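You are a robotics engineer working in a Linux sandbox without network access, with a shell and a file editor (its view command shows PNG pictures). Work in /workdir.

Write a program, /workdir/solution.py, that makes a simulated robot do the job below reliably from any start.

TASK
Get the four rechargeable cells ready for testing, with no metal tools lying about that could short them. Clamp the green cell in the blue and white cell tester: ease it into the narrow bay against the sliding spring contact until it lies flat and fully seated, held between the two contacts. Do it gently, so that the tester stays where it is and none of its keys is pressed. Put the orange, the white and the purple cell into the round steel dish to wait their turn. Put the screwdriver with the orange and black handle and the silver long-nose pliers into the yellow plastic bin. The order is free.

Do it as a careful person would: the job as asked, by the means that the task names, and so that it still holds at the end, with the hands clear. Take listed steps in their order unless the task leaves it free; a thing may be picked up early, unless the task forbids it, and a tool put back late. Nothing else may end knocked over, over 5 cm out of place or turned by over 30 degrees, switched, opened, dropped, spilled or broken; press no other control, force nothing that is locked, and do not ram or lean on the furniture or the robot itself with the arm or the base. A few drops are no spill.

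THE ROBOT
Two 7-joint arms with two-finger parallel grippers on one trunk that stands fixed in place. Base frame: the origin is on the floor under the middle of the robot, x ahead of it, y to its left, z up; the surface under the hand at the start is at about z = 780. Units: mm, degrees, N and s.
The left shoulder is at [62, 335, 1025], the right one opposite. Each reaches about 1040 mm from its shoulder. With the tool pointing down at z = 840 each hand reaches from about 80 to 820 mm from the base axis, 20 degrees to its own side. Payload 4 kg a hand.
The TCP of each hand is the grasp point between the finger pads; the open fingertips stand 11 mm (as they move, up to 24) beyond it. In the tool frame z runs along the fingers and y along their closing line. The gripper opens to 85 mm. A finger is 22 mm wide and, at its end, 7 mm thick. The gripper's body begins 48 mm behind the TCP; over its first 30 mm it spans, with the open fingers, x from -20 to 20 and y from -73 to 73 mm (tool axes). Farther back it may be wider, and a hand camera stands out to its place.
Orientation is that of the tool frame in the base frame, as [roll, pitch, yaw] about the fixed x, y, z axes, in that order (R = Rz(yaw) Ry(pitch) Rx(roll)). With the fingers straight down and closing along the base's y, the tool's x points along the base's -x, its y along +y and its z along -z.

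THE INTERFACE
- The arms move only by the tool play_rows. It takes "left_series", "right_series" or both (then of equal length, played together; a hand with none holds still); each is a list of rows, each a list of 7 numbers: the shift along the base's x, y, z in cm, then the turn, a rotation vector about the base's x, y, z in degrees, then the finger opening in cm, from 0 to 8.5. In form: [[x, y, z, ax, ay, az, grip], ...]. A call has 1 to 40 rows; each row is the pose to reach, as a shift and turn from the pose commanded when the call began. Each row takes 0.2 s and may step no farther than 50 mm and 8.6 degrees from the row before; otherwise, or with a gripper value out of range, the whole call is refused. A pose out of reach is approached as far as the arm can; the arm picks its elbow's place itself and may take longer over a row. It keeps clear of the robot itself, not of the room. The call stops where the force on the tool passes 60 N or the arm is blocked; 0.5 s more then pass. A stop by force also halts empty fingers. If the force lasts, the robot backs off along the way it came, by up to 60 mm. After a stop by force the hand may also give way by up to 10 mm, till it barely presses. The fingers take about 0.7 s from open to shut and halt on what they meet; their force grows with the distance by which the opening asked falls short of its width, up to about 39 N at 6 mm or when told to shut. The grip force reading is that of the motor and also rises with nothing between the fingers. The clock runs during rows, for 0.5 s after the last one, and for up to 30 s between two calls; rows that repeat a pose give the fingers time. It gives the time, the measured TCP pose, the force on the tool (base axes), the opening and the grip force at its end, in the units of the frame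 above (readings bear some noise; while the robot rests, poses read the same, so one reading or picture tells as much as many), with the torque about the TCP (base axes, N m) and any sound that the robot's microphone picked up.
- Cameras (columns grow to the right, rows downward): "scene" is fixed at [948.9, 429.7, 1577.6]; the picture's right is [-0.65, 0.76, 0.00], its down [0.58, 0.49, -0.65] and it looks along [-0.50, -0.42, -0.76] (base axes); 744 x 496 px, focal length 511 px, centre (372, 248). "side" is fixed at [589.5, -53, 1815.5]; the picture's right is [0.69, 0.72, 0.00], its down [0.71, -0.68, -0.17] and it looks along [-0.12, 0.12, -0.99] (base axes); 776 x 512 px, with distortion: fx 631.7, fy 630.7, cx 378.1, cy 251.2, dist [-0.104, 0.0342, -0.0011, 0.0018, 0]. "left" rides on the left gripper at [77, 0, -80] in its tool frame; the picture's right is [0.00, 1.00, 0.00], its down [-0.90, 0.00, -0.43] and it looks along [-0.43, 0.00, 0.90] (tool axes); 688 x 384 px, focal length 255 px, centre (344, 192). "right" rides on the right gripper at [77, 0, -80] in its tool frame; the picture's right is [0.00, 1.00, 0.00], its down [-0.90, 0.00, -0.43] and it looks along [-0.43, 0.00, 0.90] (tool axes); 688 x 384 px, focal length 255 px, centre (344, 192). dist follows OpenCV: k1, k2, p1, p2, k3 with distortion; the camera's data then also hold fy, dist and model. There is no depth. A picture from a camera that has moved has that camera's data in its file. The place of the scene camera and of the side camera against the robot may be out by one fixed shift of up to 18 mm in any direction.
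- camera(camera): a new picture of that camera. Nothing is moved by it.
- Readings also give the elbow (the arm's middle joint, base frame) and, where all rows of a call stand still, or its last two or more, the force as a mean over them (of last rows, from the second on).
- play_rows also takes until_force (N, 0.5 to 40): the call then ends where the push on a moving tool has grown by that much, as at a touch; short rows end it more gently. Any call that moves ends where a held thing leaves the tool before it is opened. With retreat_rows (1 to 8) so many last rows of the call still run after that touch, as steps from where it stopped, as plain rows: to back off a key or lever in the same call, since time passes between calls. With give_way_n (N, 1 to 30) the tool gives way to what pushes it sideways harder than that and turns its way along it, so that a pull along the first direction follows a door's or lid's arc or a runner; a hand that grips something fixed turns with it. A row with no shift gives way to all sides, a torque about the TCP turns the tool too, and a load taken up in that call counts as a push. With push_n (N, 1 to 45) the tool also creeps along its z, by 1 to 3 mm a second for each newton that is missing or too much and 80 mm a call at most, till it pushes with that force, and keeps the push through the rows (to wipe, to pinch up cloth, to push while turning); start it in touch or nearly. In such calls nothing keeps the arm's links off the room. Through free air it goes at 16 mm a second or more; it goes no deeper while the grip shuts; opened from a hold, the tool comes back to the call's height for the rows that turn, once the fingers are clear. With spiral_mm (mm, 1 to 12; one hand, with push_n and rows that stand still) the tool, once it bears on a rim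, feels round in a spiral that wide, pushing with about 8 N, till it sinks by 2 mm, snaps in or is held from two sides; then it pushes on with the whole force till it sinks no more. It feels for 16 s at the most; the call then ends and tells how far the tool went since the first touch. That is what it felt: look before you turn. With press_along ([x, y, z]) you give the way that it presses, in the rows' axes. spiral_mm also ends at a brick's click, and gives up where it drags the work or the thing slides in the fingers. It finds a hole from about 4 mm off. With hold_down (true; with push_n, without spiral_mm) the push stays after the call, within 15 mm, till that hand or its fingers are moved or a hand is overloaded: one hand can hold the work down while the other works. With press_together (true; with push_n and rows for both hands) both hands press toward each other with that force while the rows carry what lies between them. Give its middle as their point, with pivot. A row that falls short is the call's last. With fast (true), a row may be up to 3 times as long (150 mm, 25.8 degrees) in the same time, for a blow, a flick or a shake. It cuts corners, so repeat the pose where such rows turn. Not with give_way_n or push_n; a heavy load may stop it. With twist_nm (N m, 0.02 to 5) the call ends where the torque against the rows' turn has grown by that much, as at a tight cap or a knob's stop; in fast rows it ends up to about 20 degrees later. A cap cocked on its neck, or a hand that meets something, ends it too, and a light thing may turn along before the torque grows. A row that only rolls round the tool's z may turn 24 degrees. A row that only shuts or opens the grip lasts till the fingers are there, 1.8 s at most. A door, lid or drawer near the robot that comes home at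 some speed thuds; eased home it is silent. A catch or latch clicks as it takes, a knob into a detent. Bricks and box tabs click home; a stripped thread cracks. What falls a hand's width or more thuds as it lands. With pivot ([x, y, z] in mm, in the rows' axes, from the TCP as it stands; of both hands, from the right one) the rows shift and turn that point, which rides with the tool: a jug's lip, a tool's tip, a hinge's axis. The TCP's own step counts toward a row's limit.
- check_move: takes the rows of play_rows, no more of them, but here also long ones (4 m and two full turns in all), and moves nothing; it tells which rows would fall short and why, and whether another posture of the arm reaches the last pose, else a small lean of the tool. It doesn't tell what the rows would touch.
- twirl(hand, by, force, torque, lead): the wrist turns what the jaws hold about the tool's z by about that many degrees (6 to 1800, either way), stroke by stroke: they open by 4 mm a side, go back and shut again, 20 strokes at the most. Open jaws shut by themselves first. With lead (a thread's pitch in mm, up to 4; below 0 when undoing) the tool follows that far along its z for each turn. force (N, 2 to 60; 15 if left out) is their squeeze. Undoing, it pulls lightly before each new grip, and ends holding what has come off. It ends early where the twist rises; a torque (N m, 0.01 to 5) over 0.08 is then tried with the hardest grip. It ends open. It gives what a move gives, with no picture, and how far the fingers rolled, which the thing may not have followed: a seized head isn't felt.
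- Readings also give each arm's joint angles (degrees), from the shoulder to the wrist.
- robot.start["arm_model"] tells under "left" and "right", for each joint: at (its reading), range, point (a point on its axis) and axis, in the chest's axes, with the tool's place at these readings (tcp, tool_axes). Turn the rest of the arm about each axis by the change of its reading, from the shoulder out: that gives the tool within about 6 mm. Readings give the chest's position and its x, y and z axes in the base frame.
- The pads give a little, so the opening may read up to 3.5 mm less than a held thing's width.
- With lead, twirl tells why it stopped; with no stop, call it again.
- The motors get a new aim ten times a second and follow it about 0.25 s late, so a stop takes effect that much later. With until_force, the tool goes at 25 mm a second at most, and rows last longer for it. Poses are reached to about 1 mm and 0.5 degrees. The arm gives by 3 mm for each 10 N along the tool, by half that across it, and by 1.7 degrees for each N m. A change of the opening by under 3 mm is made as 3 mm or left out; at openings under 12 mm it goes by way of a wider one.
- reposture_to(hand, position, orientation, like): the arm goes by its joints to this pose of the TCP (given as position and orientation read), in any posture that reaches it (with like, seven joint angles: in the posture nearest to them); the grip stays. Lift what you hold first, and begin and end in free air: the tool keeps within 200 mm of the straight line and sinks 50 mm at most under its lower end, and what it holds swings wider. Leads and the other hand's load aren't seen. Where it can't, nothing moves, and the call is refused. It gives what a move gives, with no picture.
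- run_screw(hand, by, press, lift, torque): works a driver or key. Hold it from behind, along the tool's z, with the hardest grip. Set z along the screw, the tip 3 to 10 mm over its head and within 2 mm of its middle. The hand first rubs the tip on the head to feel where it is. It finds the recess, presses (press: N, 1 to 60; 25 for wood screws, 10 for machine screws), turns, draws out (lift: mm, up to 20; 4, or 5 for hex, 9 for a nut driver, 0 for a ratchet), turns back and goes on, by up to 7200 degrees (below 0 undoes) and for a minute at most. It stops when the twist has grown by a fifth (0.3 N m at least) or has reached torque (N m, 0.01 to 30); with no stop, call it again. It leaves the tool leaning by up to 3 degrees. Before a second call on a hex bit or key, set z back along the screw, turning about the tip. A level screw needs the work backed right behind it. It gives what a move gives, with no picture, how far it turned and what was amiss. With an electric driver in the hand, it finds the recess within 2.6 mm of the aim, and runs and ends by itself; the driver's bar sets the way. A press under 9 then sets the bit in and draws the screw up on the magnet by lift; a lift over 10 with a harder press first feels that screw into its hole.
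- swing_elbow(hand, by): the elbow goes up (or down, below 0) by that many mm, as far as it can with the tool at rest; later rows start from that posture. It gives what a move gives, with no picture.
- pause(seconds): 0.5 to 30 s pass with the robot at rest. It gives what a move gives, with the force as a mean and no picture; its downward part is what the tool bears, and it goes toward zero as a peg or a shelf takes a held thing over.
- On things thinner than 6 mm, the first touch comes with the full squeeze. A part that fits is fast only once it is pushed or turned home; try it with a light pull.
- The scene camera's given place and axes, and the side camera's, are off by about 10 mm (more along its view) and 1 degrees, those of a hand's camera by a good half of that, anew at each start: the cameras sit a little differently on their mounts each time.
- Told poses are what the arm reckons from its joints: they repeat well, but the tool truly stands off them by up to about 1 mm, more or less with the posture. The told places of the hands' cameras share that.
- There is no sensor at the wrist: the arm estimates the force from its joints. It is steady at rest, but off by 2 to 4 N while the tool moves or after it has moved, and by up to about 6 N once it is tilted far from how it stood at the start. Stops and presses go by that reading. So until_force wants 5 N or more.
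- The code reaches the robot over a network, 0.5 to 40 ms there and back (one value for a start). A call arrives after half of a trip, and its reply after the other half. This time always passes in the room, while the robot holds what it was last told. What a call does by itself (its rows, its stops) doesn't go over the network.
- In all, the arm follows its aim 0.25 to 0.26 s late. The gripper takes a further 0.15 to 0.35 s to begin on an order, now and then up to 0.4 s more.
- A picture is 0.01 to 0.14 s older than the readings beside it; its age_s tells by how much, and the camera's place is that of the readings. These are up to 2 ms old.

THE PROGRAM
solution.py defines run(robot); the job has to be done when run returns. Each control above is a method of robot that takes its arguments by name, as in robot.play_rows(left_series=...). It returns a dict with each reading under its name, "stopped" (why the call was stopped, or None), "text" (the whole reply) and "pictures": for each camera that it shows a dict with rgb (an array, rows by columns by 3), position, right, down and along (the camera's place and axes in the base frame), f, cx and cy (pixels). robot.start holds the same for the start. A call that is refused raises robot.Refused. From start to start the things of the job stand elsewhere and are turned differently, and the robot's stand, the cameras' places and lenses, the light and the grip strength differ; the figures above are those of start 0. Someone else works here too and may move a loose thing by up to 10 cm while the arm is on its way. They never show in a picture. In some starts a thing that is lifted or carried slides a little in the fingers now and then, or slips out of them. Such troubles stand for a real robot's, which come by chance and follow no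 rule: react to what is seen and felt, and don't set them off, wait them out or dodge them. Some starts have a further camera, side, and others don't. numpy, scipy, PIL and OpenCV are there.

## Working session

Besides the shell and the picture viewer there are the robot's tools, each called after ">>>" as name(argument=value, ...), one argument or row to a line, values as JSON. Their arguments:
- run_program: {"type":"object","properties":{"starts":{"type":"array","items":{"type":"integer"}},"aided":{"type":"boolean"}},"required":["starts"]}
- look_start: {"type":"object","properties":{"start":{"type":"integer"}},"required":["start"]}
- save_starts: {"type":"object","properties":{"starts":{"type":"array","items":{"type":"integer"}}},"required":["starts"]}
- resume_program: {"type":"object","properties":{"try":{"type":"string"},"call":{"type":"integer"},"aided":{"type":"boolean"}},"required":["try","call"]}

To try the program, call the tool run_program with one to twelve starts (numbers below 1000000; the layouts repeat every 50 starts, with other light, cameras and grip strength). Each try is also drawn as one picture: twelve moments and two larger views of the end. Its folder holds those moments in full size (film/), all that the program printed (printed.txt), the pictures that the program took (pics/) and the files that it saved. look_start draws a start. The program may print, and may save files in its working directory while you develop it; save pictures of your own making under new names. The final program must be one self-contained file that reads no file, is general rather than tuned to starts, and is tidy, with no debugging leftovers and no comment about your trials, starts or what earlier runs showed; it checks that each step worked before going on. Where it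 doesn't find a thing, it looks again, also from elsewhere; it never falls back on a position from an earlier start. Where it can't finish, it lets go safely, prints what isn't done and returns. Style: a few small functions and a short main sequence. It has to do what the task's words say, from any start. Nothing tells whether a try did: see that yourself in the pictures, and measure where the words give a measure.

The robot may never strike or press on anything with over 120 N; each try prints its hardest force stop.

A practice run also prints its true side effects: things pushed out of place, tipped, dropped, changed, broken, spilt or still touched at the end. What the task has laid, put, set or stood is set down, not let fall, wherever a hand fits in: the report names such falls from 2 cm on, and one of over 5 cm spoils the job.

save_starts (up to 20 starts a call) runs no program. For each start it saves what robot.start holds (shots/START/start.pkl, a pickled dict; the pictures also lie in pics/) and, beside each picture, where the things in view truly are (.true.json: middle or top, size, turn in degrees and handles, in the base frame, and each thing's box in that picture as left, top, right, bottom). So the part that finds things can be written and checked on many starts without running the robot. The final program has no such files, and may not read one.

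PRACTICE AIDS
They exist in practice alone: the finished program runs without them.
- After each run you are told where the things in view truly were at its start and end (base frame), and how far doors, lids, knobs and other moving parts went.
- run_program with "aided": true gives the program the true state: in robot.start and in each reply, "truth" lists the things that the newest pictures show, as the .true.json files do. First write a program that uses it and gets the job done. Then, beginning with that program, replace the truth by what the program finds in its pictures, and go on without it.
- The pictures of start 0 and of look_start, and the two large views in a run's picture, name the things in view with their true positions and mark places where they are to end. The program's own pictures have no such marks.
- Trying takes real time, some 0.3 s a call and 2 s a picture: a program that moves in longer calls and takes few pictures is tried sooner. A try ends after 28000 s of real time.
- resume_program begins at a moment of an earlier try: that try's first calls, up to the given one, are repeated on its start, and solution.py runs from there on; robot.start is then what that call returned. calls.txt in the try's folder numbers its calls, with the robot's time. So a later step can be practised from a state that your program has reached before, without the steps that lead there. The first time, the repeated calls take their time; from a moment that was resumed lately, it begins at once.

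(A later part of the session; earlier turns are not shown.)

>>> run_program(
  starts=[46,47,48,49],
)

```text
start 46: the program ran to its end; ended at 584 s after 242 calls; force stops 0; side effects: none; picture: runs/044_start46/film.png
truly, at the start (base frame, mm): green rechargeable cell middle [287.0, -23.0, 787.0], turned 86.0 degrees; cell tester bay top [414.0, -157.0, 798.0], turned -78.0 degrees; orange rechargeable cell middle [250.0, -102.0, 787.0], turned -121.0 degrees; steel parts dish middle [570.0, 160.0, 801.0], turned -90.0 degrees; white rechargeable cell middle [600.0, -100.0, 787.0], turned -90.0 degrees; purple rechargeable cell middle [415.0, -62.0, 787.0], turned -4.0 degrees; cross screwdriver middle [464.0, 19.0, 795.0], turned 178.0 degrees; hardware bin middle [335.0, 165.0, 842.0], turned -90.0 degrees; long-nose pliers middle [715.0, 65.0, 783.0], turned -167.0 degrees; tester spring contact middle [390.0, -162.0, 804.0], slid to -0.0 (shut 0.0, open 4.0); tester off button middle [408.0, -179.0, 800.0], slid to -0.0 (shut 0.0, open 2.0); tester zero button middle [420.0, -176.0, 800.0], slid to -0.0 (shut 0.0, open 2.0); tester hold button middle [432.0, -175.0, 800.0], slid to -0.0 (shut 0.0, open 2.0); tester test button middle [445.0, -173.0, 800.0], slid to -0.0 (shut 0.0, open 2.0); tester on button middle [459.0, -171.0, 800.0], slid to -0.0 (shut 0.0, open 2.0); inlet wire middle [314.0, -293.0, 817.0]
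truly, at the end (base frame, mm): green rechargeable cell middle [414.0, -157.0, 805.0], turned 102.0 degrees; cell tester bay top [413.0, -157.0, 798.0], turned -78.0 degrees; orange rechargeable cell middle [571.0, 189.0, 801.0], turned -143.0 degrees; steel parts dish middle [570.0, 160.0, 801.0], turned -90.0 degrees; white rechargeable cell middle [602.0, 143.0, 801.0], turned -84.0 degrees; purple rechargeable cell middle [539.0, 154.0, 801.0], turned 77.0 degrees; cross screwdriver middle [332.0, 136.0, 804.0], turned -25.0 degrees; hardware bin middle [335.0, 165.0, 842.0], turned -90.0 degrees; long-nose pliers middle [318.0, 147.0, 787.0], turned -81.0 degrees; red link wire middle [278.0, -510.0, 849.0]; black link wire middle [270.0, -506.0, 846.0]; red link wire middle [281.0, -499.0, 846.0]; black link wire middle [284.0, -511.0, 839.0]; fan wire middle [316.0, -530.0, 839.0]; sensor wire middle [347.0, -432.0, 835.0]; red meter wire middle [325.0, -536.0, 835.0]
truly, parts that move: tester spring contact slides from 0 (shut) to 4 (open) mm: -0 at the start, -0 to 0.6 on the way, 0.5 at the end; tester off button slides from 0 (shut) to 2 (open) mm: -0 at the start, -0 to -0 on the way, -0 at the end; tester zero button slides from 0 (shut) to 2 (open) mm: -0 at the start, -0 to -0 on the way, -0 at the end; tester hold button slides from 0 (shut) to 2 (open) mm: -0 at the start, -0 to -0 on the way, -0 at the end; tester test button slides from 0 (shut) to 2 (open) mm: -0 at the start, -0 to -0 on the way, -0 at the end; tester on button slides from 0 (shut) to 2 (open) mm: -0 at the start, -0 to -0 on the way, -0 at the end; pliers handle turns from 0 (shut) to 28 (open) degrees: -0 at the start, -0 to -0 on the way, 0 at the end; alcohol spray trigger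 turns from 0 (shut) to 20 (open) degrees: -0 at the start, -0 to -0 on the way, -0 at the end
pliers: the screwdriver moved

start 47: the program ran to its end; ended at 659 s after 296 calls; force stops 0; side effects: none; picture: runs/044_start47/film.png
truly, at the start (base frame, mm): green rechargeable cell middle [308.0, -2.0, 787.0], turned -12.0 degrees; cell tester bay top [414.0, -157.0, 798.0], turned -78.0 degrees; orange rechargeable cell middle [272.0, -76.0, 787.0], turned 54.0 degrees; steel parts dish middle [570.0, 160.0, 801.0], turned -90.0 degrees; white rechargeable cell middle [595.0, -114.0, 787.0], turned -170.0 degrees; purple rechargeable cell middle [370.0, -60.0, 787.0], turned -90.0 degrees; cross screwdriver middle [530.0, 50.0, 795.0], turned -4.0 degrees; hardware bin middle [335.0, 165.0, 842.0], turned -90.0 degrees; long-nose pliers middle [729.0, 154.0, 783.0], turned -4.0 degrees; tester spring contact middle [390.0, -162.0, 804.0], slid to -0.0 (shut 0.0, open 4.0); tester zero button middle [420.0, -176.0, 800.0], slid to -0.0 (shut 0.0, open 2.0); tester off button middle [408.0, -179.0, 800.0], slid to -0.0 (shut 0.0, open 2.0); tester hold button middle [432.0, -175.0, 800.0], slid to -0.0 (shut 0.0, open 2.0); tester test button middle [445.0, -173.0, 800.0], slid to -0.0 (shut 0.0, open 2.0); tester on button middle [459.0, -171.0, 800.0], slid to -0.0 (shut 0.0, open 2.0); blue and white cell tester middle [455.0, -160.0, 795.0], turned -90.0 degrees
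truly, at the end (base frame, mm): green rechargeable cell middle [418.0, -155.0, 805.0], turned 101.0 degrees; cell tester bay top [418.0, -156.0, 798.0], turned -79.0 degrees; orange rechargeable cell middle [550.0, 194.0, 801.0], turned 90.0 degrees; steel parts dish middle [570.0, 160.0, 801.0], turned -90.0 degrees; white rechargeable cell middle [598.0, 167.0, 801.0], turned -91.0 degrees; purple rechargeable cell middle [543.0, 138.0, 801.0], turned -91.0 degrees; cross screwdriver middle [330.0, 203.0, 800.0], turned 21.0 degrees; hardware bin middle [335.0, 165.0, 842.0], turned -90.0 degrees; long-nose pliers middle [355.0, 170.0, 787.0], turned 68.0 degrees; red link wire middle [278.0, -510.0, 849.0]; black link wire middle [270.0, -506.0, 846.0]; red link wire middle [281.0, -499.0, 846.0]; black link wire middle [284.0, -511.0, 839.0]; fan wire middle [316.0, -530.0, 839.0]; sensor wire middle [347.0, -432.0, 835.0]; red meter wire middle [325.0, -536.0, 835.0]
truly, parts that move: tester spring contact slides from 0 (shut) to 4 (open) mm: -0 at the start, -0 to 0.6 on the way, 0.5 at the end; tester zero button slides from 0 (shut) to 2 (open) mm: -0 at the start, -0 to -0 on the way, -0 at the end; tester off button slides from 0 (shut) to 2 (open) mm: -0 at the start, -0 to -0 on the way, -0 at the end; tester hold button slides from 0 (shut) to 2 (open) mm: -0 at the start, -0 to -0 on the way, -0 at the end; tester test button slides from 0 (shut) to 2 (open) mm: -0 at the start, -0 to -0 on the way, -0 at the end; tester on button slides from 0 (shut) to 2 (open) mm: -0 at the start, -0 to -0 on the way, -0 at the end; pliers handle turns from 0 (shut) to 28 (open) degrees: -0 at the start, -0 to -0 on the way, -0 at the end; alcohol spray trigger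 turns from 0 (shut) to 20 (open) degrees: -0 at the start, -0 to -0 on the way, -0 at the end
green cell: it needs a truer grip, taken from the bench

start 48: the program ran to its end; ended at 538 s after 219 calls; force stops 0; side effects: none; picture: runs/044_start48/film.png
truly, at the start (base frame, mm): green rechargeable cell middle [314.0, -45.0, 787.0], turned -179.0 degrees; cell tester bay top [464.0, -207.0, 798.0], turned -78.0 degrees; orange rechargeable cell middle [300.0, -138.0, 787.0], turned -46.0 degrees; steel parts dish middle [620.0, 110.0, 801.0], turned -90.0 degrees; white rechargeable cell middle [650.0, -150.0, 787.0], turned -90.0 degrees; purple rechargeable cell middle [420.0, -110.0, 787.0], turned -90.0 degrees; cross screwdriver middle [555.0, -33.0, 795.0], turned 165.0 degrees; hardware bin middle [385.0, 115.0, 842.0], turned -90.0 degrees; long-nose pliers middle [760.0, 40.0, 783.0], turned 0.0 degrees; inlet wire middle [364.0, -343.0, 817.0]; mains fan rotor middle [323.0, -303.0, 800.0], turned to -0.0 degrees (shut 0.0, open 360.0); earth wire middle [375.0, -333.0, 806.0]; tester off button middle [458.0, -229.0, 800.0], slid to -0.0 (shut 0.0, open 2.0); brown live wire middle [362.0, -346.0, 806.0]; shielding bag with spare parts middle [406.0, -230.0, 786.0], turned -90.0 degrees; black mains panel middle [317.0, -307.0, 799.0], turned -90.0 degrees
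truly, at the end (base frame, mm): green rechargeable cell middle [463.0, -207.0, 805.0], turned -78.0 degrees; cell tester bay top [463.0, -207.0, 798.0], turned -78.0 degrees; orange rechargeable cell middle [642.0, 137.0, 801.0], turned 102.0 degrees; steel parts dish middle [620.0, 110.0, 801.0], turned -90.0 degrees; white rechargeable cell middle [585.0, 114.0, 801.0], turned -57.0 degrees; purple rechargeable cell middle [631.0, 80.0, 801.0], turned 62.0 degrees; cross screwdriver middle [385.0, 142.0, 800.0], turned 23.0 degrees; hardware bin middle [385.0, 115.0, 842.0], turned -90.0 degrees; long-nose pliers middle [400.0, 132.0, 787.0], turned 87.0 degrees; black link wire middle [320.0, -556.0, 846.0]; red link wire middle [328.0, -560.0, 849.0]; red link wire middle [331.0, -549.0, 846.0]; black link wire middle [334.0, -561.0, 839.0]; yellow control board middle [273.0, -550.0, 815.0], turned -90.0 degrees; sensor wire middle [397.0, -482.0, 835.0]; fan wire middle [366.0, -580.0, 839.0]
truly, parts that move: mains fan rotor turns from 0 (shut) to 360 (open) degrees: -0 at the start, -0 to -0 on the way, -0 at the end; tester off button slides from 0 (shut) to 2 (open) mm: -0 at the start, -0 to -0 on the way, -0 at the end; pliers handle turns from 0 (shut) to 28 (open) degrees: -0 at the start, -0 to 0.4 on the way, 0.4 at the end; tester zero button slides from 0 (shut) to 2 (open) mm: -0 at the start, -0 to -0 on the way, -0 at the end; tester hold button slides from 0 (shut) to 2 (open) mm: -0 at the start, -0 to -0 on the way, -0 at the end; tester test button slides from 0 (shut) to 2 (open) mm: -0 at the start, -0 to -0 on the way, -0 at the end; tester on button slides from 0 (shut) to 2 (open) mm: -0 at the start, -0 to -0 on the way, -0 at the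 end; tester spring contact slides from 0 (shut) to 4 (open) mm: -0 at the start, -0 to 0.7 on the way, 0.5 at the end

start 49: the program ran to its end; ended at 531 s after 227 calls; force stops 0; side effects: none; picture: runs/044_start49/film.png
truly, at the start (base frame, mm): green rechargeable cell middle [339.0, -31.0, 787.0], turned -41.0 degrees; cell tester bay top [464.0, -207.0, 798.0], turned -78.0 degrees; orange rechargeable cell middle [369.0, -145.0, 787.0], turned -25.0 degrees; steel parts dish middle [627.0, 143.0, 801.0], turned -178.0 degrees; white rechargeable cell middle [650.0, -150.0, 787.0], turned -90.0 degrees; purple rechargeable cell middle [459.0, -117.0, 787.0], turned 97.0 degrees; cross screwdriver middle [521.0, -49.0, 795.0], turned 174.0 degrees; hardware bin middle [385.0, 115.0, 842.0], turned -90.0 degrees; long-nose pliers middle [747.0, -44.0, 783.0], turned -78.0 degrees; inlet wire middle [364.0, -343.0, 817.0]; mains fan rotor middle [323.0, -303.0, 800.0], turned to -0.0 degrees (shut 0.0, open 360.0); earth wire middle [375.0, -333.0, 806.0]; tester off button middle [458.0, -229.0, 800.0], slid to -0.0 (shut 0.0, open 2.0); shielding bag with spare parts middle [406.0, -229.0, 786.0], turned -90.0 degrees; tester zero button middle [470.0, -226.0, 800.0], slid to -0.0 (shut 0.0, open 2.0); brown live wire middle [362.0, -346.0, 806.0]
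truly, at the end (base frame, mm): green rechargeable cell middle [468.0, -206.0, 805.0], turned -79.0 degrees; cell tester bay top [467.0, -207.0, 798.0], turned -79.0 degrees; orange rechargeable cell middle [643.0, 161.0, 801.0], turned 1.0 degrees; steel parts dish middle [627.0, 143.0, 801.0], turned -178.0 degrees; white rechargeable cell middle [625.0, 108.0, 801.0], turned -60.0 degrees; purple rechargeable cell middle [617.0, 179.0, 801.0], turned 161.0 degrees; cross screwdriver middle [375.0, 59.0, 792.0], turned -4.0 degrees; hardware bin middle [385.0, 115.0, 842.0], turned -90.0 degrees; long-nose pliers middle [361.0, 107.0, 787.0], turned -131.0 degrees; black link wire middle [320.0, -556.0, 846.0]; red link wire middle [328.0, -560.0, 849.0]; red link wire middle [331.0, -549.0, 846.0]; black link wire middle [334.0, -561.0, 839.0]; yellow control board middle [273.0, -550.0, 815.0], turned -90.0 degrees; sensor wire middle [397.0, -482.0, 835.0]; fan wire middle [366.0, -580.0, 839.0]
truly, parts that move: mains fan rotor turns from 0 (shut) to 360 (open) degrees: -0 at the start, -0 to -0 on the way, -0 at the end; tester off button slides from 0 (shut) to 2 (open) mm: -0 at the start, -0 to -0 on the way, -0 at the end; tester zero button slides from 0 (shut) to 2 (open) mm: -0 at the start, -0 to -0 on the way, -0 at the end; pliers handle turns from 0 (shut) to 28 (open) degrees: -0 at the start, -0 to -0 on the way, -0 at the end; tester hold button slides from 0 (shut) to 2 (open) mm: -0 at the start, -0 to -0 on the way, -0 at the end; tester test button slides from 0 (shut) to 2 (open) mm: -0 at the start, -0 to -0 on the way, -0 at the end; tester on button slides from 0 (shut) to 2 (open) mm: -0 at the start, -0 to -0 on the way, -0 at the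 end; tester spring contact slides from 0 (shut) to 4 (open) mm: -0 at the start, -0 to 0.5 on the way, 0.5 at the end
```

View /workdir/runs/043_start44/film.png

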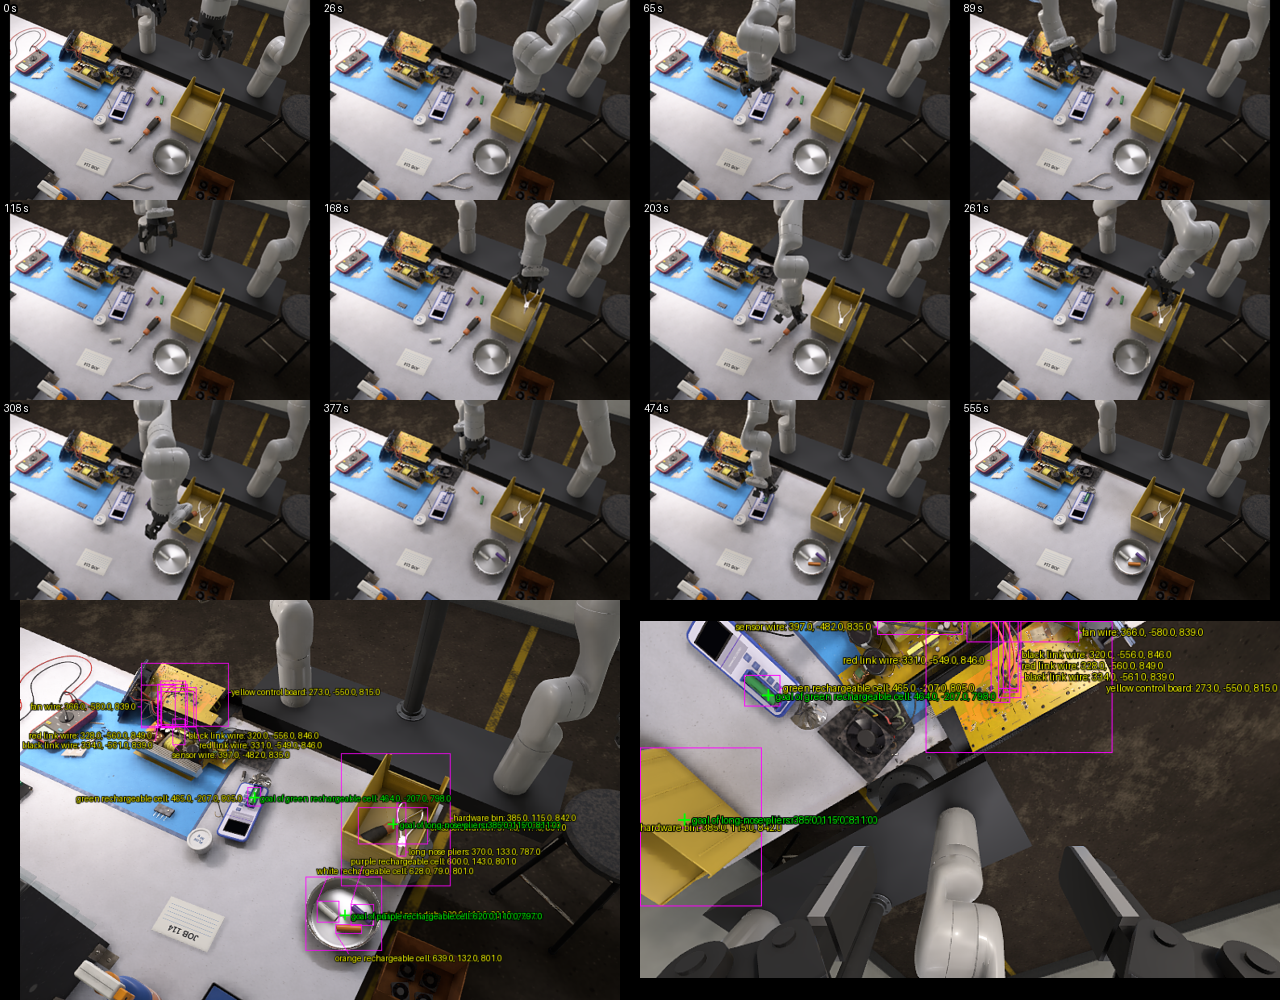

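```bash
cd /workdir; cat src/f_job.py
```

```text
# ---------------------------------------------------------------- the job

def survey(arms, wanted, things):
    """Look over the bench for those of the wanted things that are lost, anew from other sides."""
    for _ in GLANCES:
        lost = [thing for thing in wanted if thing.pose is None]
        if lost:
            views = [view for arm in arms for view in arm.scan()]
            for thing in lost:
                spot(thing, views, things)


def calibrate(arm, thing):
    """Find the hand camera's true place by looking at one thing from all sides."""
    for _ in range(ATTEMPTS):
        views = arm.scan()
        if spot(thing, views, []):
            x, y, _ = thing.outline().mean(0)
            views += [arm.overlook(x, y, thing.shape.axis + rise, turn)
                      for turn, rise in ((-135, 190), (-45, 290), (45, 190), (135, 290))]
            if fit_mount(arm, thing, views) > thing.shape.least:
                return
        thing.pose = None
    raise Trouble(f'the {thing.name} cannot be found')


def confirm(arm, thing, things):
    """Look whether a thing, its neighbours and the load are still where they were; give its match."""
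    grasp, view = arm.grasp, arm.look()
    before = {other: other.pose for other in neighbours(arm.load, things, thing.pose, 220)}
    matches = {other: spot(other, [view], things) for other in before}
    if not matches[thing]:
        thing.pose = None
        raise Trouble(f'lost sight of the {thing.name}')
    for other, pose in before.items():
        if drift(other.pose, pose) > 10 and not other.done:
            raise Trouble(f'the {other.name} moved')
    if arm.load and apart(arm.grasp.tool, grasp.tool) > 4:
        raise Trouble('it has slid in the fingers')
    return matches[thing]


def lift(arm, things):
    """Lift the load and, as far as the way is clear, draw it in from the bench's near and left edges."""
    middle = np.mean([thing.pose[:2, 3] for thing in things if thing.pose is not None], 0)
    shift = np.clip(middle - arm.aim[:2, 3], (0, -120), (80, 0))
    way = np.array([arm.above(frame(*shift * share) @ arm.aim, 45 + 25 * share) for share in np.linspace(0, 1, 6)])
    around = neighbours(arm.load, things, arm.aim, 400)
    room = np.minimum(clearance(way, hand_balls(arm.gap), around),
                      clearance(way @ inverse(arm.grasp.tool), arm.load.shape.body, around))
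    arm.move(way[0], step=15)
    arm.move(way[np.cumprod(room[1:] > 6).sum()], step=25)
    arm.rise()
    arm.check_hold()
    arm.look()


def pick_up(arms, thing, things):
    """Take a thing with the arm that is best placed for it, and give that arm."""
    options = []
    for arm in arms:
        grasp = plan_grasp(arm, thing, things)
        if not thing.home.clamps:
            options.append((grasp.merit + plan_placing(arm, thing, grasp, things).merit, arm, grasp))
        elif arm.side == 'right':
            options.append((grasp.merit, arm, grasp))
    _, arm, grasp = max(options, key=lambda option: option[0])
    thing.tried.append(thing.pose @ grasp.tool)
    arm.travel(arm.above(thing.pose @ grasp.tool))
    arm.set_grip(grasp.width + SPREAD)
    match = confirm(arm, thing, things)
    arm.lower(arm.above(thing.pose @ grasp.tool, 50))
    if max(match, confirm(arm, thing, things)) < thing.shape.least:
        thing.pose = None
        raise Trouble('it does not look right from near by')
    arm.move(arm.above(thing.pose @ grasp.tool, 40))
    if arm.lower(thing.pose @ grasp.tool) > 3:
        raise Trouble('the fingers met something')
    if thing.origin is None or thing.pose[2, 3] < BENCH + 1:
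        thing.origin = thing.pose
    arm.load, arm.grasp = thing, grasp
    arm.set_grip(0)
    if not max(grasp.width - 6, 1.5) < arm.gap < grasp.width + 5:
        arm.release()
        raise Trouble('the fingers did not take it')
    lift(arm, things)
    return arm


def approach(arm, target, rise, things):
    """Carry the load to a little above a tool pose, given in its home's frame."""
    home = arm.load.home
    arm.travel(arm.above(home.pose @ target))
    arm.check_hold()
    confirm(arm, home, things)
    arm.lower(arm.above(home.pose @ target, rise))
    arm.check_hold()
    confirm(arm, home, things)


def put_away(arm, thing, things):
    """Set the load down in the dish or the bin, and see that it lies there."""
    home = thing.home
    placing = plan_placing(arm, thing, arm.grasp, things)
    thing.tried.append(home.pose @ placing.tool)
    approach(arm, placing.tool, home.shape.axis + 8, things)
    if arm.lower(home.pose @ placing.tool) > 15:
        raise Trouble('the hand met something')
    arm.release()
    thing.pose = home.pose @ placing.thing
    arm.rise()
    arm.set_grip(85)
    check_home(thing, [arm.look()], things)


def check_home(thing, views, things):
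    """See whether a thing lies in its home, where the others may partly cover it."""
    if not spot(thing, views, things):
        for view, other in product(views, neighbours(thing, things, thing.home.pose, 115)):
            if other.home is thing.home:
                view.hide(view.local(other.pose), other.shape.body)
        if not spot(thing, views, things):
            thing.pose = None
    thing.done = thing.pose is not None and thing.home.encloses(thing.pose)


def seat(arm, cell, things):
    """Set the cell's front against the fixed contact, lower its tail along the spring, press it flat."""
    tester = cell.home

    def target(along, height, tilt):
        """The tool's pose that puts the cell's middle so in the bay, with the fingers clear of its walls."""
        _, tool, width = arm.grasp
        pose = (frame(along, 0, tester.shape.floor + height, pitch=tilt)
                @ frame(yaw=0 if tool[0, 0] > 0 else 180, roll=-lean(tool)) @ frame(z=-cell.shape.axis) @ tool)
        return frame(z=max(tester.shape.curb + 0.8 - lowest(pose, [width]), 0)) @ pose

    if cell.pose[2, 3] > BENCH + 1:
        put_back(arm)
        raise Trouble('it needs a truer grip, taken from the bench')
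    approach(arm, target(-2, 14, 13), 40, things)
    arm.move(tester.pose @ target(-2, 40, 13))
    if arm.lower(tester.pose @ target(-2, 14, 13)) > 3:
        put_back(arm)
        raise Trouble('it met the edge of the bay')
    for station in (2.5, 14, 13), (3.5, 11, 9), (4, 9.7, 3), (0.5, 9.7, 3):
        arm.move(tester.pose @ target(*station), step=0.8)
    arm.move(arm.above(arm.aim, 1.2))    # fingers that bear on the walls would drag the tester as they open
    arm.release()
    cell.pose = tester.pose @ frame(z=tester.shape.floor)
    arm.move(arm.above(arm.aim, 25), step=10)
    press(arm, cell)
    check_seat(arm, cell, things)


def press(arm, cell):
    """Press lightly on the cell's back with shut fingers, first toward its front, then toward its tail."""
    tester = cell.home
    height = tester.shape.floor + 2 * cell.shape.axis + fingertip(0)
    arm.set_grip(0)
    for along in (7, -7):
        top = tester.pose @ frame(along, 0, height, yaw=180) @ DOWN
        arm.move(arm.above(top, 12))
        arm.move(arm.above(top, -3), step=3, settle=2)
        arm.move(arm.above(top, 12), step=8)
    arm.rise()
    arm.set_grip(85)


def check_seat(arm, cell, things):
    """See from both sides whether the cell lies flat on the floor of the bay."""
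    tester, views = cell.home, []
    for yaw in (90, 270):
        arm.travel(tester.pose @ frame(z=75, yaw=yaw, pitch=-10) @ DOWN)
        views.append(arm.look())
    spot(tester, views, things)
    axis = frame(z=cell.shape.axis)
    seated = tester.pose @ frame(z=tester.shape.floor) @ axis
    off, match = fit(views, cell.shape, lambda values, view: view.local(seated @ frame(*values) @ inverse(axis)),
                     (5, 5, 5, 5, 5), (7, 4, 2, 1))
    flat = (abs(off) < (4, 3, 2.5, 5, 4)).all()
    if match > cell.shape.least * (0.7 if flat else 1):
        cell.pose, cell.done = seated @ frame(*off) @ inverse(axis), flat
    elif not spot(cell, views, things):
        cell.pose = None


def put_back(arm):
    """Set the load down where it was taken from the bench."""
    thing = arm.load
    arm.travel(arm.above(thing.origin @ arm.grasp.tool))
    arm.lower(thing.origin @ arm.grasp.tool)
    arm.release()
    thing.pose = thing.origin
    arm.rise()


def bring_home(arms, thing, things):
    """One attempt to bring a thing from where it lies, or from the hand that holds it, to its home."""
    home = thing.home
    arm = next((arm for arm in arms if arm.load), None)
    if arm is None and not home.clamps and home.encloses(thing.pose):
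        thing.done = True
    else:
        deliver = seat if home.clamps else put_away
        deliver(arm or pick_up(arms, thing, things), thing, things)


def transfer(arms, thing, things):
    """Bring a thing to its home, trying again after any trouble."""
    for _ in range(ATTEMPTS):
        try:
            survey(arms, (thing.home, thing), things)
            if thing.pose is None or thing.home.pose is None:
                break
            bring_home(arms, thing, things)
        except Trouble as trouble:
            print(f'{thing.name}: {trouble}')
        if thing.done:
            break
    for arm in arms:
        if arm.load:
            put_back(arm)


def recheck(arm, home, things):
    """Look into a container from above to see that all its things are still there."""
    if home.pose is not None:
        views = [arm.overlook(*home.outline().mean(0)[:2], home.shape.axis + 190, turn) for turn in (-45, 45)]
        spot(home, views, things)
        for thing in things:
            if thing.home is home and thing.done:
                check_home(thing, views, things)


def stand_clear(arm):
    """Set down whatever the hand still holds, and take the arm out of the way."""
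    try:
        if arm.load:
            put_back(arm)
        arm.park()
    except Trouble as trouble:
        print(f'{arm.side} arm: {trouble}')


def run(robot):
    left, right = arms = Arm(robot, 'left'), Arm(robot, 'right')
    left.other, right.other = right, left
    tub, dish, tester = Thing('bin', bin_shape()), Thing('dish', dish_shape()), Thing('tester', tester_shape())
    job = [Thing('pliers', *map(pliers_shape, range(0, 30, 7)), home=tub),
           Thing('screwdriver', screwdriver_shape(), home=tub),
           *[Thing(f'{colour} cell', cell_shape(colour, grips=(0, -12, 12)), home=dish)
             for colour in ('white', 'purple', 'orange')],
           Thing('green cell', cell_shape('green'), home=tester)]
    things = [tub, dish, tester] + job[::-1]
    try:
        calibrate(left, tub)
        calibrate(right, tester)
        survey(arms, things, things)
        for _ in range(2):
            left_over = [thing for thing in job if not thing.done]
            for thing in left_over:
                transfer(arms, thing, things)
            for home in (tub, dish) if left_over else ():
                recheck(left, home, things)
    except (Trouble, robot.Refused) as trouble:
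        print(f'Stopped: {trouble}')
    for arm in arms:
        stand_clear(arm)
    for thing in job:
        if not thing.done:
            print(f'Not done: the {thing.name} could not be seen to lie in the {thing.home.name}.')
```

```bash
cd /workdir; ls dev; cat dev/build.sh; ls runs/044_start49 runs/044_start49/film; tail -75 runs/044_start49/calls.txt | cut -c1-200
```

```text
ba.py
build.sh
c1.py
c2.py
c3.py
c4.py
c5.py
c6.py
c7.py
c8.py
d1.py
d2.py
d3.py
ds.py
final_candidate.py
gdist.py
gsens.py
gshow.py
gslide.py
gstat.py
gtruth.py
hook_exp1.py
hook_exp2.py
hook_exp3.py
hook_exp4.py
hook_log.py
hook_truth.py
lib0.py
logs.py
mk_press.py
mk_rel.py
mk_seat.py
mont.py
mounts.pkl
p1.pkl
p1.py
p2.py
p3.pkl
p3.py
p4.py
p5.py
p5_0.pkl
p5_1.pkl
p6.py
plans.py
q1.py
q2.py
rech.py
rep.py
replay.py
s1.py
seg.sh
summ.py
t1.py
t2.py
t3.py
t4.py
t5.py
tmove.py
tr.py
vis.py
#!/bin/bash
cd /workdir
cat src/a_head.py src/b_things.py src/c_see.py src/d_arm.py src/e_plan.py src/f_job.py > solution.py
for h in "$@"; do cat dev/$h.py >> solution.py; done
python3 -c "import ast;ast.parse(open('solution.py').read())"; wc -l solution.py
runs/044_start49:
calls.txt
film
film.png
pics
printed.txt
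solution.py

runs/044_start49/film:
00_0s.png
01_26s.png
02_65s.png
03_88s.png
04_134s.png
05_160s.png
06_204s.png
07_244s.png
08_306s.png
09_362s.png
10_456s.png
11_531s.png
153 377.5 s play_rows
154 378.6 s play_rows
155 379.7 s play_rows
156 379.7 s camera
157 383.7 s reposture_to
158 383.7 s camera
159 389.1 s play_rows
160 389.1 s camera
161 391.7 s play_rows
162 393.5 s play_rows
163 394.6 s play_rows
164 395.9 s play_rows
165 397.8 s play_rows
166 397.8 s camera
167 403.0 s reposture_to
168 406.6 s reposture_to
169 408.7 s play_rows
170 408.7 s camera
171 415.2 s play_rows
172 415.2 s camera
173 417.1 s play_rows
174 419.3 s play_rows
175 421.0 s play_rows
176 422.3 s play_rows
177 423.6 s play_rows
178 424.7 s play_rows
179 425.8 s play_rows
180 425.9 s camera
181 427.4 s reposture_to
182 427.4 s camera
183 432.8 s play_rows
184 432.8 s camera
185 433.7 s play_rows
186 435.2 s play_rows
187 436.9 s play_rows
188 438.2 s play_rows
189 439.4 s play_rows
190 440.9 s play_rows
191 441.6 s play_rows
192 443.3 s play_rows
193 444.4 s play_rows
194 446.3 s play_rows
195 447.3 s play_rows
196 449.4 s play_rows
197 450.4 s play_rows
198 451.1 s play_rows
199 453.2 s play_rows
200 454.1 s play_rows
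201 455.2 s play_rows
202 456.3 s play_rows
203 458.6 s play_rows
204 463.3 s reposture_to
205 469.2 s play_rows
206 469.2 s camera
207 470.4 s play_rows
208 471.7 s play_rows
209 480.3 s reposture_to
210 486.2 s play_rows
211 486.2 s camera
212 487.6 s play_rows
213 488.7 s play_rows
214 492.7 s reposture_to
215 496.6 s reposture_to
216 496.7 s camera
217 504.5 s reposture_to
218 504.5 s camera
219 511.9 s reposture_to
220 515.0 s play_rows
221 515.0 s camera
222 516.0 s play_rows
223 522.5 s reposture_to
224 525.5 s play_rows
225 525.5 s camera
226 526.6 s play_rows
227 530.5 s reposture_to
```

```bash
cd /workdir; cat src/d_arm.py; cat dev/hook_log.py; cat dev/tr.py
```

```text
# ---------------------------------------------------------------- the arms

class Arm:
    def __init__(self, robot, side):
        self.robot, self.side = robot, side
        self.sign = 1 if side == 'left' else -1
        self.shoulder = frame(62, 335 * self.sign, 1025)
        self.mount = frame(77, 0, -80, yaw=90, roll=-25.4)
        self.other, self.parked, self.calibrated = None, False, False
        self.load = self.grasp = None
        self.glances = cycle(GLANCES)
        self.read(robot.start)
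        self.aim, self.grip = self.pose, 85.0

    def read(self, reply):
        self.pose = frame(*reply[self.side + '_position'], *reply[self.side + '_orientation'][::-1])
        self.gap, self.twist = reply[self.side + '_finger_gap'], reply[self.side + '_joint angles'][6]

    def follow(self, reply, goal):
        """Take in the reply to a move; tell whether the hand got to its goal."""
        self.read(reply)
        arrived = not reply['stopped'] and 'out of reach' not in reply['text']
        self.aim = goal if arrived else self.pose
        return arrived

    def wrist(self, pose):
        """The wrist's place as seen from the shoulder."""
        return pose[..., :3, 3] - HAND * pose[..., :3, 2] - self.shoulder[:3, 3]

    def posture(self, pose):
        """The shoulder's turn and the wrist's bend and twist in the elbow-up posture for a pose."""
        x, y, z = np.moveaxis(self.wrist(pose), -1, 0)
        stretch, bearing = np.sqrt(x ** 2 + y ** 2 + z ** 2), np.arctan2(y, x)
        sag = np.clip((FOREARM ** 2 + stretch ** 2 - UPPER_ARM ** 2) / (2 * FOREARM * stretch), -1, 1)
        slope = np.arcsin(z / stretch) - np.arccos(sag)
        forearm = np.cos(slope) * np.cos(bearing), np.cos(slope) * np.sin(bearing), np.sin(slope)
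        x, y, z = np.einsum('i...,...ij->j...', forearm, pose[..., :3, :3])
        return np.degrees([-self.sign * bearing, np.arccos(z), -self.sign * np.arctan2(y, x)])

    def reaches(self, poses):
        stretch = np.linalg.norm(self.wrist(poses), axis=-1)
        return (FOLDED < stretch) & (stretch < REACH) & (self.posture(poses)[1] < 110)

    def strain(self, poses):
        """A cost for poses that twist the wrist near its end, or cannot be reached straight from above."""
        twist = abs(self.posture(poses)[2])
        fits = self.reaches(poses) & (twist < 160) & (self.posture(frame(z=50) @ poses)[1] < 110)
        return 100 * ~fits + np.maximum(twist - 120, 0) / 15

    def above(self, pose, rise=None):
        """The pose raised, by default to the travel height, and drawn in to stay in reach."""
        raised = frame(z=max(TRAVEL - pose[2, 3], 0) if rise is None else rise) @ pose
        options = frame(*-np.outer(unit(self.wrist(raised)[:2]), range(200))) @ raised
        return options[self.reaches(options).argmax()]

    def move(self, goal, grip=None, step=40.0, settle=0, **guard):
        """Go straight to a pose; tell whether the hand got there."""
        self.grip = self.grip if grip is None else min(grip, 85.0)
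        shift = goal[:3, 3] - self.aim[:3, 3]
        turn = Rotation.from_matrix(goal[:3, :3] @ self.aim[:3, :3].T).as_rotvec(degrees=True)
        count = min(1 + int(max(np.linalg.norm(shift) / step, np.linalg.norm(turn) / 7)), 36)
        shares = [k / count for k in range(1, count + 1)] + [1] * settle
        rows = [np.r_[shift * s / 10, turn * s, self.grip / 10].tolist() for s in shares]
        return self.follow(self.robot.play_rows(**{self.side + '_series': rows}, **guard), goal)

    def set_grip(self, grip):
        self.move(self.aim, grip, settle=3)

    def lower(self, goal):
        """Go down gently, stopping at a touch; tell how far the hand is from the goal."""
        self.move(goal, step=10, until_force=TOUCH)
        return np.linalg.norm(self.pose[:3, 3] - goal[:3, 3])

    def rise(self):
        if self.aim[2, 3] < TRAVEL - 100:
            self.move(self.above(self.aim, 30), step=15)
        if self.aim[2, 3] < TRAVEL - 10:
            self.move(self.above(self.aim))

    def swing(self, goal):
        """Rise, then go through free air to a pose: by the joints, or else straight with the wrist untwisted."""
        self.rise()
        shoulder, bend, twist = self.posture(goal).tolist()
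        try:
            reply = self.robot.reposture_to(
                hand=self.side, position=goal[:3, 3].tolist(),
                orientation=Rotation.from_matrix(goal[:3, :3]).as_euler('xyz', degrees=True).tolist(),
                like=[shoulder, 30, 0, 80, 0, bend, min(max(twist, -155), 155)])
            arrived = self.follow(reply, goal)
        except self.robot.Refused:
            untwisted = self.aim @ frame(yaw=-self.sign * self.twist), goal @ frame(yaw=-self.sign * twist)
            arrived = all(self.move(pose) for pose in (*untwisted, goal))
        if not arrived:
            raise Trouble('the move was cut short')

    def park(self):
        if not self.parked:
            self.swing(frame(250, 450 * self.sign, 1150, yaw=180 + 30 * self.sign) @ DOWN)
            self.parked = True

    def travel(self, goal):
        self.other.park()
        self.parked = False
        self.swing(self.above(goal))
        if goal[2, 3] < TRAVEL - 5:
            self.lower(goal)

    def look(self):
        """A view from where the hand is, which also shows how a load sits in the fingers."""
        view = View(self.robot.camera(camera=self.side)['pictures'][self.side], self)
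        if self.load:
            self.grasp = self.grasp._replace(tool=gauge(view, self.load.shape, self.grasp.tool))
            view.hide(inverse(self.grasp.tool @ self.mount), self.load.shape.body)
        return view

    def overlook(self, x, y, height, turn=0):
        """A view from straight above a place on the bench."""
        outward = np.degrees(np.arctan2(y - self.shoulder[1, 3], x - self.shoulder[0, 3]))
        tool = frame(yaw=outward + 180 + turn, pitch=15) @ DOWN
        camera = (tool @ self.mount)[:3, 3]
        self.travel(self.above(frame(*[x, y, BENCH + height] - camera) @ tool, 0))
        return self.look()

    def scan(self):
        """Views over this arm's side of the bench, from other angles each time."""
        height, turn = next(self.glances)
        return [self.overlook(x, y, height, turn) for x, y in LOOKOUTS[self.side]]

    def release(self):
        self.set_grip(max(self.gap, self.grasp.width) + SPREAD / 2)
        self.load = None

    def check_hold(self):
        if self.gap < self.grasp.width - 3:
            self.set_grip(0)
        if self.gap < 1.5:
            self.release()
            raise Trouble('it has slipped from the fingers')

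# ======== DEV LOGGING
import pickle as _pk, time as _tm, sys as _sys, traceback as _tb
_LOG = []; _TRUTH = {}; _OUT = []; _ARMS = {}; _JOB = [None]; _THINGS = []
_print = print
def note(*a): _OUT.append(' '.join(str(np.round(x, 2 if np.max(np.abs(x)) < 2 else 1)) if isinstance(x, (float, np.floating, np.ndarray)) else str(x) for x in a))
def print(*a): note('PRINT', *a); _print(*a)
def _stack():
    f = _sys._getframe(2); names = []
    while f and len(names) < 4:
        n = f.f_code.co_name
        if n[0] not in '_<': names.append(n)
        f = f.f_back
    return '/'.join(names[::-1])
_init0 = Arm.__init__
def _init(self, *a): _init0(self, *a); _ARMS[self.side] = self
Arm.__init__ = _init
_read0 = Arm.read
def _read(self, reply):
    _read0(self, reply); self.reply = reply
    if hasattr(self, 'aim'):
        note('  ', reply['time_s'], self.side, _stack(), self.pose[:3, 3], 'gap', self.gap, 'F', np.array(reply[self.side + '_force']), 'j7', reply[self.side + '_joint angles'][6], (reply['stopped'] or '')[:90], 'OOR' if 'out of reach' in reply['text'] else '')
Arm.read = _read
_view0 = View.__init__
def _view(self, pic, arm):
    _view0(self, pic, arm)
    _LOG.append(dict(pic={k: v for k, v in pic.items() if k != 'rgb'}, side=arm.side, tool=arm.pose, gap=arm.gap, truth=dict(_TRUTH), tag=_stack(), mount=arm.mount,
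                     load=arm.load and arm.load.name, grasp=arm.grasp and tuple(arm.grasp), job=_JOB[0], known={t.name: t.pose for t in _THINGS}))
    self.index = len(_LOG) - 1; self.truth = dict(_TRUTH); note('LOOK', self.index, _LOG[-1]['tag'])
View.__init__ = _view
class _Robot:
    def __init__(self, robot): self._robot = robot
    def __getattr__(self, name): return getattr(self._robot, name)
    def camera(self, **k):
        r = self._robot.camera(**k); _TRUTH.clear(); _TRUTH.update({t['name']: t for t in r.get('truth') or []}); return r
_thing0 = Thing.__init__
def _thing(self, *a, **k): _thing0(self, *a, **k); _THINGS.append(self)
Thing.__init__ = _thing
_spot0 = spot
def spot(thing, views, things):
    before = thing.pose; m = _spot0(thing, views, things)
    t = next((t for t in (true_xyzyaw(thing.name, v.truth) for v in views[::-1]) if t), None); e = ''
    if m and t:
        d = inverse(frame(*t)) @ thing.pose; a = 0 if thing.name == 'dish' else (heading(d) + 90) % 180 - 90 if 'cell' in thing.name else heading(d)
        e = f"err {np.round(d[:3, 3], 1)} {a:.1f}" + (' BAD' if np.hypot(*d[:2, 3]) > 6 or abs(a) > 6 else '')
    note('    SPOT', thing.name, f'{m:.2f}', *([thing.pose[:3, 3], float(heading(thing.pose))] if m else []), e, f'JUMP {apart(before, thing.pose):.0f}' if m and before is not None and apart(before, thing.pose) > 6 else '',
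         'open' + str([s is thing.shape for s in thing.shapes].index(True)) if thing.shape is not thing.shapes[0] else '')
    return m
_fit0 = fit
def fit(views, shape, model, slack, *a, **k):
    r = _fit0(views, shape, model, slack, *a, **k)
    if len(slack) != 4: note('    FIT', {3: 'gauge', 5: 'seat', 9: 'mount'}[len(slack)], r[0], f'{r[1]:.2f}')
    return r
_pg0 = plan_grasp
def plan_grasp(arm, thing, things):
    g = _pg0(arm, thing, things); note('    GRASP', arm.side, float(g.merit), g.tool[:3, 3], Rotation.from_matrix((g.tool @ DOWN)[:3, :3]).as_euler('xyz', degrees=True), g.width); return g
_pp0 = plan_placing
def plan_placing(arm, *a):
    p = _pp0(arm, *a); note('    PLACE', arm.side, float(p.merit), p.thing[:3, 3], float(heading(p.thing))); return p
_transfer0 = transfer
def transfer(arms, thing, *a):
    _JOB[0] = thing.name; note('JOB', thing.name); r = _transfer0(arms, thing, *a); _JOB[0] = None; return r
_run0 = run
def run(robot):
    t0 = _tm.time(); c0 = _tm.process_time()
    try: _run0(_Robot(robot))
    except Exception: print(_tb.format_exc())
    note('REAL', _tm.time() - t0, 'CPU', _tm.process_time() - c0)
    _pk.dump(_LOG, open('log.pkl', 'wb')); open('log.txt', 'w').write('\n'.join(_OUT) + '\n')
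import numpy as np
NAMES={'green cell':'green rechargeable cell','orange cell':'orange rechargeable cell','white cell':'white rechargeable cell','purple cell':'purple rechargeable cell',
 'tester':'cell tester bay','dish':'steel parts dish','bin':'hardware bin','screwdriver':'cross screwdriver','pliers':'long-nose pliers'}
def true_xyzyaw(name,T):
    t=T.get(NAMES[name])
    if t is None: return None
    c=np.array(t.get('centre',t.get('top')),float); yaw=t['yaw']
    d=lambda a:np.array([np.cos(np.radians(a)),np.sin(np.radians(a)),0])
    z=c[2]-{'screwdriver':15,'pliers':3.5,'dish':21,'bin':62,'tester':18}.get(name,7)
    if name=='screwdriver': c=c-58*d(yaw)
    elif name=='pliers': c=c+28.2*d(yaw+90)+20.3*d(yaw+180); yaw+=102.4
    elif name=='tester': yaw+=89.5
    else: yaw+=90
    return c[0],c[1],z,yaw
```

```bash
cd /workdir; cat dev/mk_seat.py dev/mk_press.py dev/mk_rel.py dev/tmove.py dev/rep.py; grep -n "def tester_shape" -A42 src/b_things.py; grep -n "def cell_shape" -A22 src/b_things.py
```

```text
import sys,pickle,numpy as np,subprocess
run,extra=sys.argv[1],(sys.argv[2] if len(sys.argv)>2 else '')
L=pickle.load(open(f'/workdir/runs/{run}/log.pkl','rb'))
i=[k for k,e in enumerate(L) if 'seat/approach' in e['tag']][0]; e=L[i]
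subprocess.run('/workdir/dev/build.sh tr hook_log',shell=True)
open('/workdir/solution.py','a').write(f'''
def run(robot):
    robot = _Robot(robot)
    left, arm = Arm(robot, 'left'), Arm(robot, 'right'); left.other, arm.other = arm, left; left.parked = True
    tester = Thing('tester', tester_shape()); cell = Thing('green cell', cell_shape('green'), home=tester)
    arm.mount, arm.calibrated, arm.grip = np.array({e['mount'].tolist()}), True, 0
    tester.pose = T0 = np.array({e['known']['tester'].tolist()}); cell.origin = cell.pose = np.array({e['known']['green cell'].tolist()})
    arm.load, arm.grasp = cell, Grasp(0, np.array({e['grasp'][1].tolist()}), 14)
    move0 = Arm.move
    def move(self, *a, **k):
        r = move0(self, *a, **k); g = self.grasp; v = self.look(); self.grasp = g; s = refine(v, tester.shape, T0, 0.3); d = inverse(T0) @ s.pose
        t = _TRUTH.get('cell tester bay'); c = _TRUTH.get('green rechargeable cell'); sp = _TRUTH.get('tester spring contact')
        _print(np.round((inverse(T0) @ self.pose)[:3, 3], 1), 'gap', self.gap, self.reply['right_force'], 'seen', np.round([d[0, 3], d[1, 3], heading(d)], 1), round(s.match, 2), t and t['top'][:2], c and (np.round(carry(inverse(T0), [c['centre']])[0], 1), c['tilt']), sp and sp['now'])
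        return r
    Arm.move = move
    globals()['check_seat'] = lambda *a: None
    {extra}
    seat(arm, cell, [tester, cell])
''')
import sys,pickle,numpy as np,subprocess
run=sys.argv[1]
L=pickle.load(open(f'/workdir/runs/{run}/log.pkl','rb'))
i=[k for k,e in enumerate(L) if 'check_seat' in e['tag']][0]; e=L[i]
subprocess.run('/workdir/dev/build.sh tr hook_log',shell=True)
open('/workdir/solution.py','a').write(f'''
def run(robot):
    robot = _Robot(robot)
    left, arm = Arm(robot, 'left'), Arm(robot, 'right'); left.other, arm.other = arm, left; left.parked = True
    tester = Thing('tester', tester_shape()); cell = Thing('green cell', cell_shape('green'), home=tester)
    arm.mount, arm.calibrated, arm.grip = np.array({e['mount'].tolist()}), True, 0
    tester.pose = T0 = np.array({e['known']['tester'].tolist()})
    cell.pose = tester.pose @ frame(z=tester.shape.floor)
    press(arm, cell); cell.origin = np.array({L[[k for k,q in enumerate(L) if q['load']=='green cell'][0]]['known']['green cell'].tolist()}); left.mount, left.calibrated = np.array({[q for q in L if q['side']=='left'][-1]['mount'].tolist()}), True
    check_seat(arm, cell, [tester, cell]); transfer((left, arm), cell, [tester, cell]); d = inverse(T0) @ tester.pose
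    _print(*[l[:90] for l in _OUT if 'pick_up/set_grip' in l or 'FIT seat' in l or 'GRASP right' in l], sep=chr(10)); _print(cell.done, np.round([d[0, 3], d[1, 3], heading(d)], 1))
''')
import sys,pickle,numpy as np,subprocess
run=sys.argv[1]
L=pickle.load(open(f'/workdir/runs/{run}/log.pkl','rb'))
i=[k for k,e in enumerate(L) if 'check_seat' in e['tag']][0]; e=L[i]
subprocess.run('/workdir/dev/build.sh tr hook_log',shell=True)
open('/workdir/solution.py','a').write(f'''
def run(robot):
    robot = _Robot(robot)
    left, arm = Arm(robot, 'left'), Arm(robot, 'right'); left.other, arm.other = arm, left; left.parked = True
    tester = Thing('tester', tester_shape()); cell = Thing('green cell', cell_shape('green'), home=tester)
    arm.mount, arm.calibrated, arm.grip = np.array({e['mount'].tolist()}), True, 0
    tester.pose = T0 = np.array({e['known']['tester'].tolist()})
    arm.load, arm.grasp = cell, Grasp(0, np.array({e['grasp'][1].tolist()}), 14)
    arm.aim = frame(z=-0.8) @ arm.pose; arm.move(arm.above(arm.aim, 1.2)); _print(arm.pose[:3, 3], arm.reply["right_force"])
    arm.release(); _print(arm.gap)
    cell.pose = tester.pose @ frame(z=tester.shape.floor)
    arm.move(arm.above(arm.aim, 25), step=10)
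    arm.look(); _print(_TRUTH.get('cell tester bay'), _TRUTH.get('green rechargeable cell'))
    press(arm, cell)
    check_seat(arm, cell, [tester, cell]); d = inverse(T0) @ tester.pose
    _print(cell.done, np.round([d[0, 3], d[1, 3], heading(d)], 1))
''')
import sys
from vis import *
for run in sorted(r for q in sys.argv[1].split('|') for r in glob.glob('/workdir/runs/'+q)):
    L=pickle.load(open(run+'/log.pkl','rb'))
    a=[i for i,e in enumerate(L) if 'seat/approach' in e['tag']]; b=[i for i,e in enumerate(L) if 'check_seat' in e['tag']]
    if not a or not b: continue
    A,B=L[b[0]]['known']['tester'],L[min(b[1]+1,len(L)-1)]['known']['tester']; d=inverse(A)@B
    TA,TB=tpose(L[a[-1]],'tester'),tpose(L[b[-1]],'tester'); t=inverse(TA)@TB if TA is not None and TB is not None else np.eye(4)
    g=L[b[0]]['grasp'][1]; e=Rotation.from_matrix((g@DOWN)[:3,:3]).as_euler('xyz',degrees=True)
    c=inverse(B)@L[min(b[1]+1,len(L)-1)]['known']['green cell']
    tc=tpose(L[a[-1]],'green cell'); tg=inverse(tc)@L[a[-1]]['tool']
    print(run.split('/')[-1],'seen',np.round([d[0,3],d[1,3],heading(d)],1),'true',np.round([t[0,3],t[1,3],heading(t)],1),'grasp',np.round(g[:3,3],1),np.round(e),'cell',np.round(c[:2,3],1))
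import sys,glob,pickle,re,numpy as np
for r in sorted(glob.glob(f'/workdir/runs/{sys.argv[1]}_*')):
    t=open(r+'/log.txt').read(); L=pickle.load(open(r+'/log.pkl','rb'))
    bad=[l.strip()[5:] for l in t.split('\n') if 'BAD' in l]
    seat=[l.strip()[9:] for l in t.split('\n') if 'FIT seat' in l]
    sp=[e['truth'].get('tester spring contact',{}).get('now') for e in L if 'check_seat' in e['tag']]
    print(r.split('/')[-1],'looks',len(L),'seat',seat,'spring',sp[-1:], re.findall(r'REAL.*',t), 'OOR' if 'OOR' in t else '')
    for b in bad[:4]: print('    ',b)
107:def tester_shape():
108-    """The frame lies under the middle of the bay, with x from the spring to the fixed contact."""
109-    face = [[(104, 22.5), (-22, 22.5)], [(-22, -44.4), (104, -44.4)],
110-            [(114.4, -32), (114.4, 12)], [(-34.8, -15), (-34.8, -33)]]
111-    screen = [[(70.8, -33), (70.8, 17)], [(73, 19.1), (102, 19.1)],
112-              [(104.3, 17), (104.3, -33)], [(102, -35.3), (73, -35.3)]]
113-    edges = [edge(line, 18.5, 'pale') for line in face + screen]
114-    for height, facing in ((18.5, -1), (23, 1)):
115-        edges += both_sides([(-22, 12.4), (24, 12.4)], height, 'pale', facing)
116-    return Shape(edges, [((-26, y), (109, y), 12, 25) for y in np.linspace(-35, 15.5, 5)], 18, 0.72,
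117-                 floor=18, room=(30, 12), curb=23)
118-
119-
120-class Thing:
121-    def __init__(self, name, *shapes, home=None):
122-        self.name, self.shapes, self.home = name, shapes, home
123-        self.shape, self.pose, self.done = shapes[0], None, False
124-        self.clamps = self.shape.curb > 0
125-        self.origin = None    # where it was last taken from the bench
126-        self.tried = []       # tool poses at which it was to be taken or set down
127-
128-    def outline(self):
129-        return carry(self.pose, np.vstack([line.points for line in self.shape.edges]))
130-
131-    def can_hold(self, thing):
132-        return thing.home is self if self.clamps else bool(self.shape.room and thing.home)
133-
134-    def encloses(self, pose):
135-        place = (inverse(self.pose) @ pose)[:2, 3] / self.shape.room
136-        return np.linalg.norm(place, 2 if self.shape.round else np.inf) < 1
137-
48:def cell_shape(colour, grips=(0,)):
49-    """An end that faces the camera shows the top of its metal contact, the other that of the sleeve."""
50-    edges = both_sides([(22, 7), (-22, 7)], 7, colour, round=True)
51-    for side, (arc, facing) in product((1, -1), [(ring(4.2, 65, 115), 1), (ring(6, 45, 135), -1)]):
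52-        edges.append(edge([(24.4 * side, -y * side) for y in arc[:, 0]], 7 + arc[:, 1], colour, facing))
53-    return Shape(edges, [((-20, 0), (20, 0), 7, 14)], 7, 0.72, beads([((-19, 0, 7), (19, 0, 7), 7)]),
54-                 grips=[(x, 0, 0, 14) for x in grips], bite=4, round=True, symmetry=180)
55-
56-
57-def screwdriver_shape():
58-    edges = both_sides([(28, 13.4), (8, 16.4), (-26, 15.4)], 15, 'dark', round=True)
59-    edges += both_sides([(55, 12.4), (37, 12.4)], 15, 'orange', round=True)
60-    edges += both_sides([(150, 2.6), (66, 2.6)], 15, 'steel', round=True)
61-    edges += [edge([(33.5, 8), (33.5, -8)], 26, 'orange'), edge([(-29, -9), (-29, 9)], 28, 'orange'),
62-              edge([(-45, 7), (-46, 0), (-45, -7)], 21, 'orange')]
63-    rods = [(-31, 20, 16), (30, 47, 13), (62, 155, 3.5)]
64-    return Shape(edges, [((a, 0), (b, 0), r, 15 + r) for a, b, r in rods], 15, 0.64,
65-                 beads([((a, 0, 15), (b, 0, 15), r) for a, b, r in rods]),
66-                 grips=[(0, 0, 0, 32), (10, 0, 0, 32)], bite=10, round=True)
67-
68-
69-def pliers_shape(opening):
70-    """The frame lies under the pivot, with x toward the nose."""
```

```bash
cd /workdir; dev/build.sh tr hook_log
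```

```text
1096 solution.py
```

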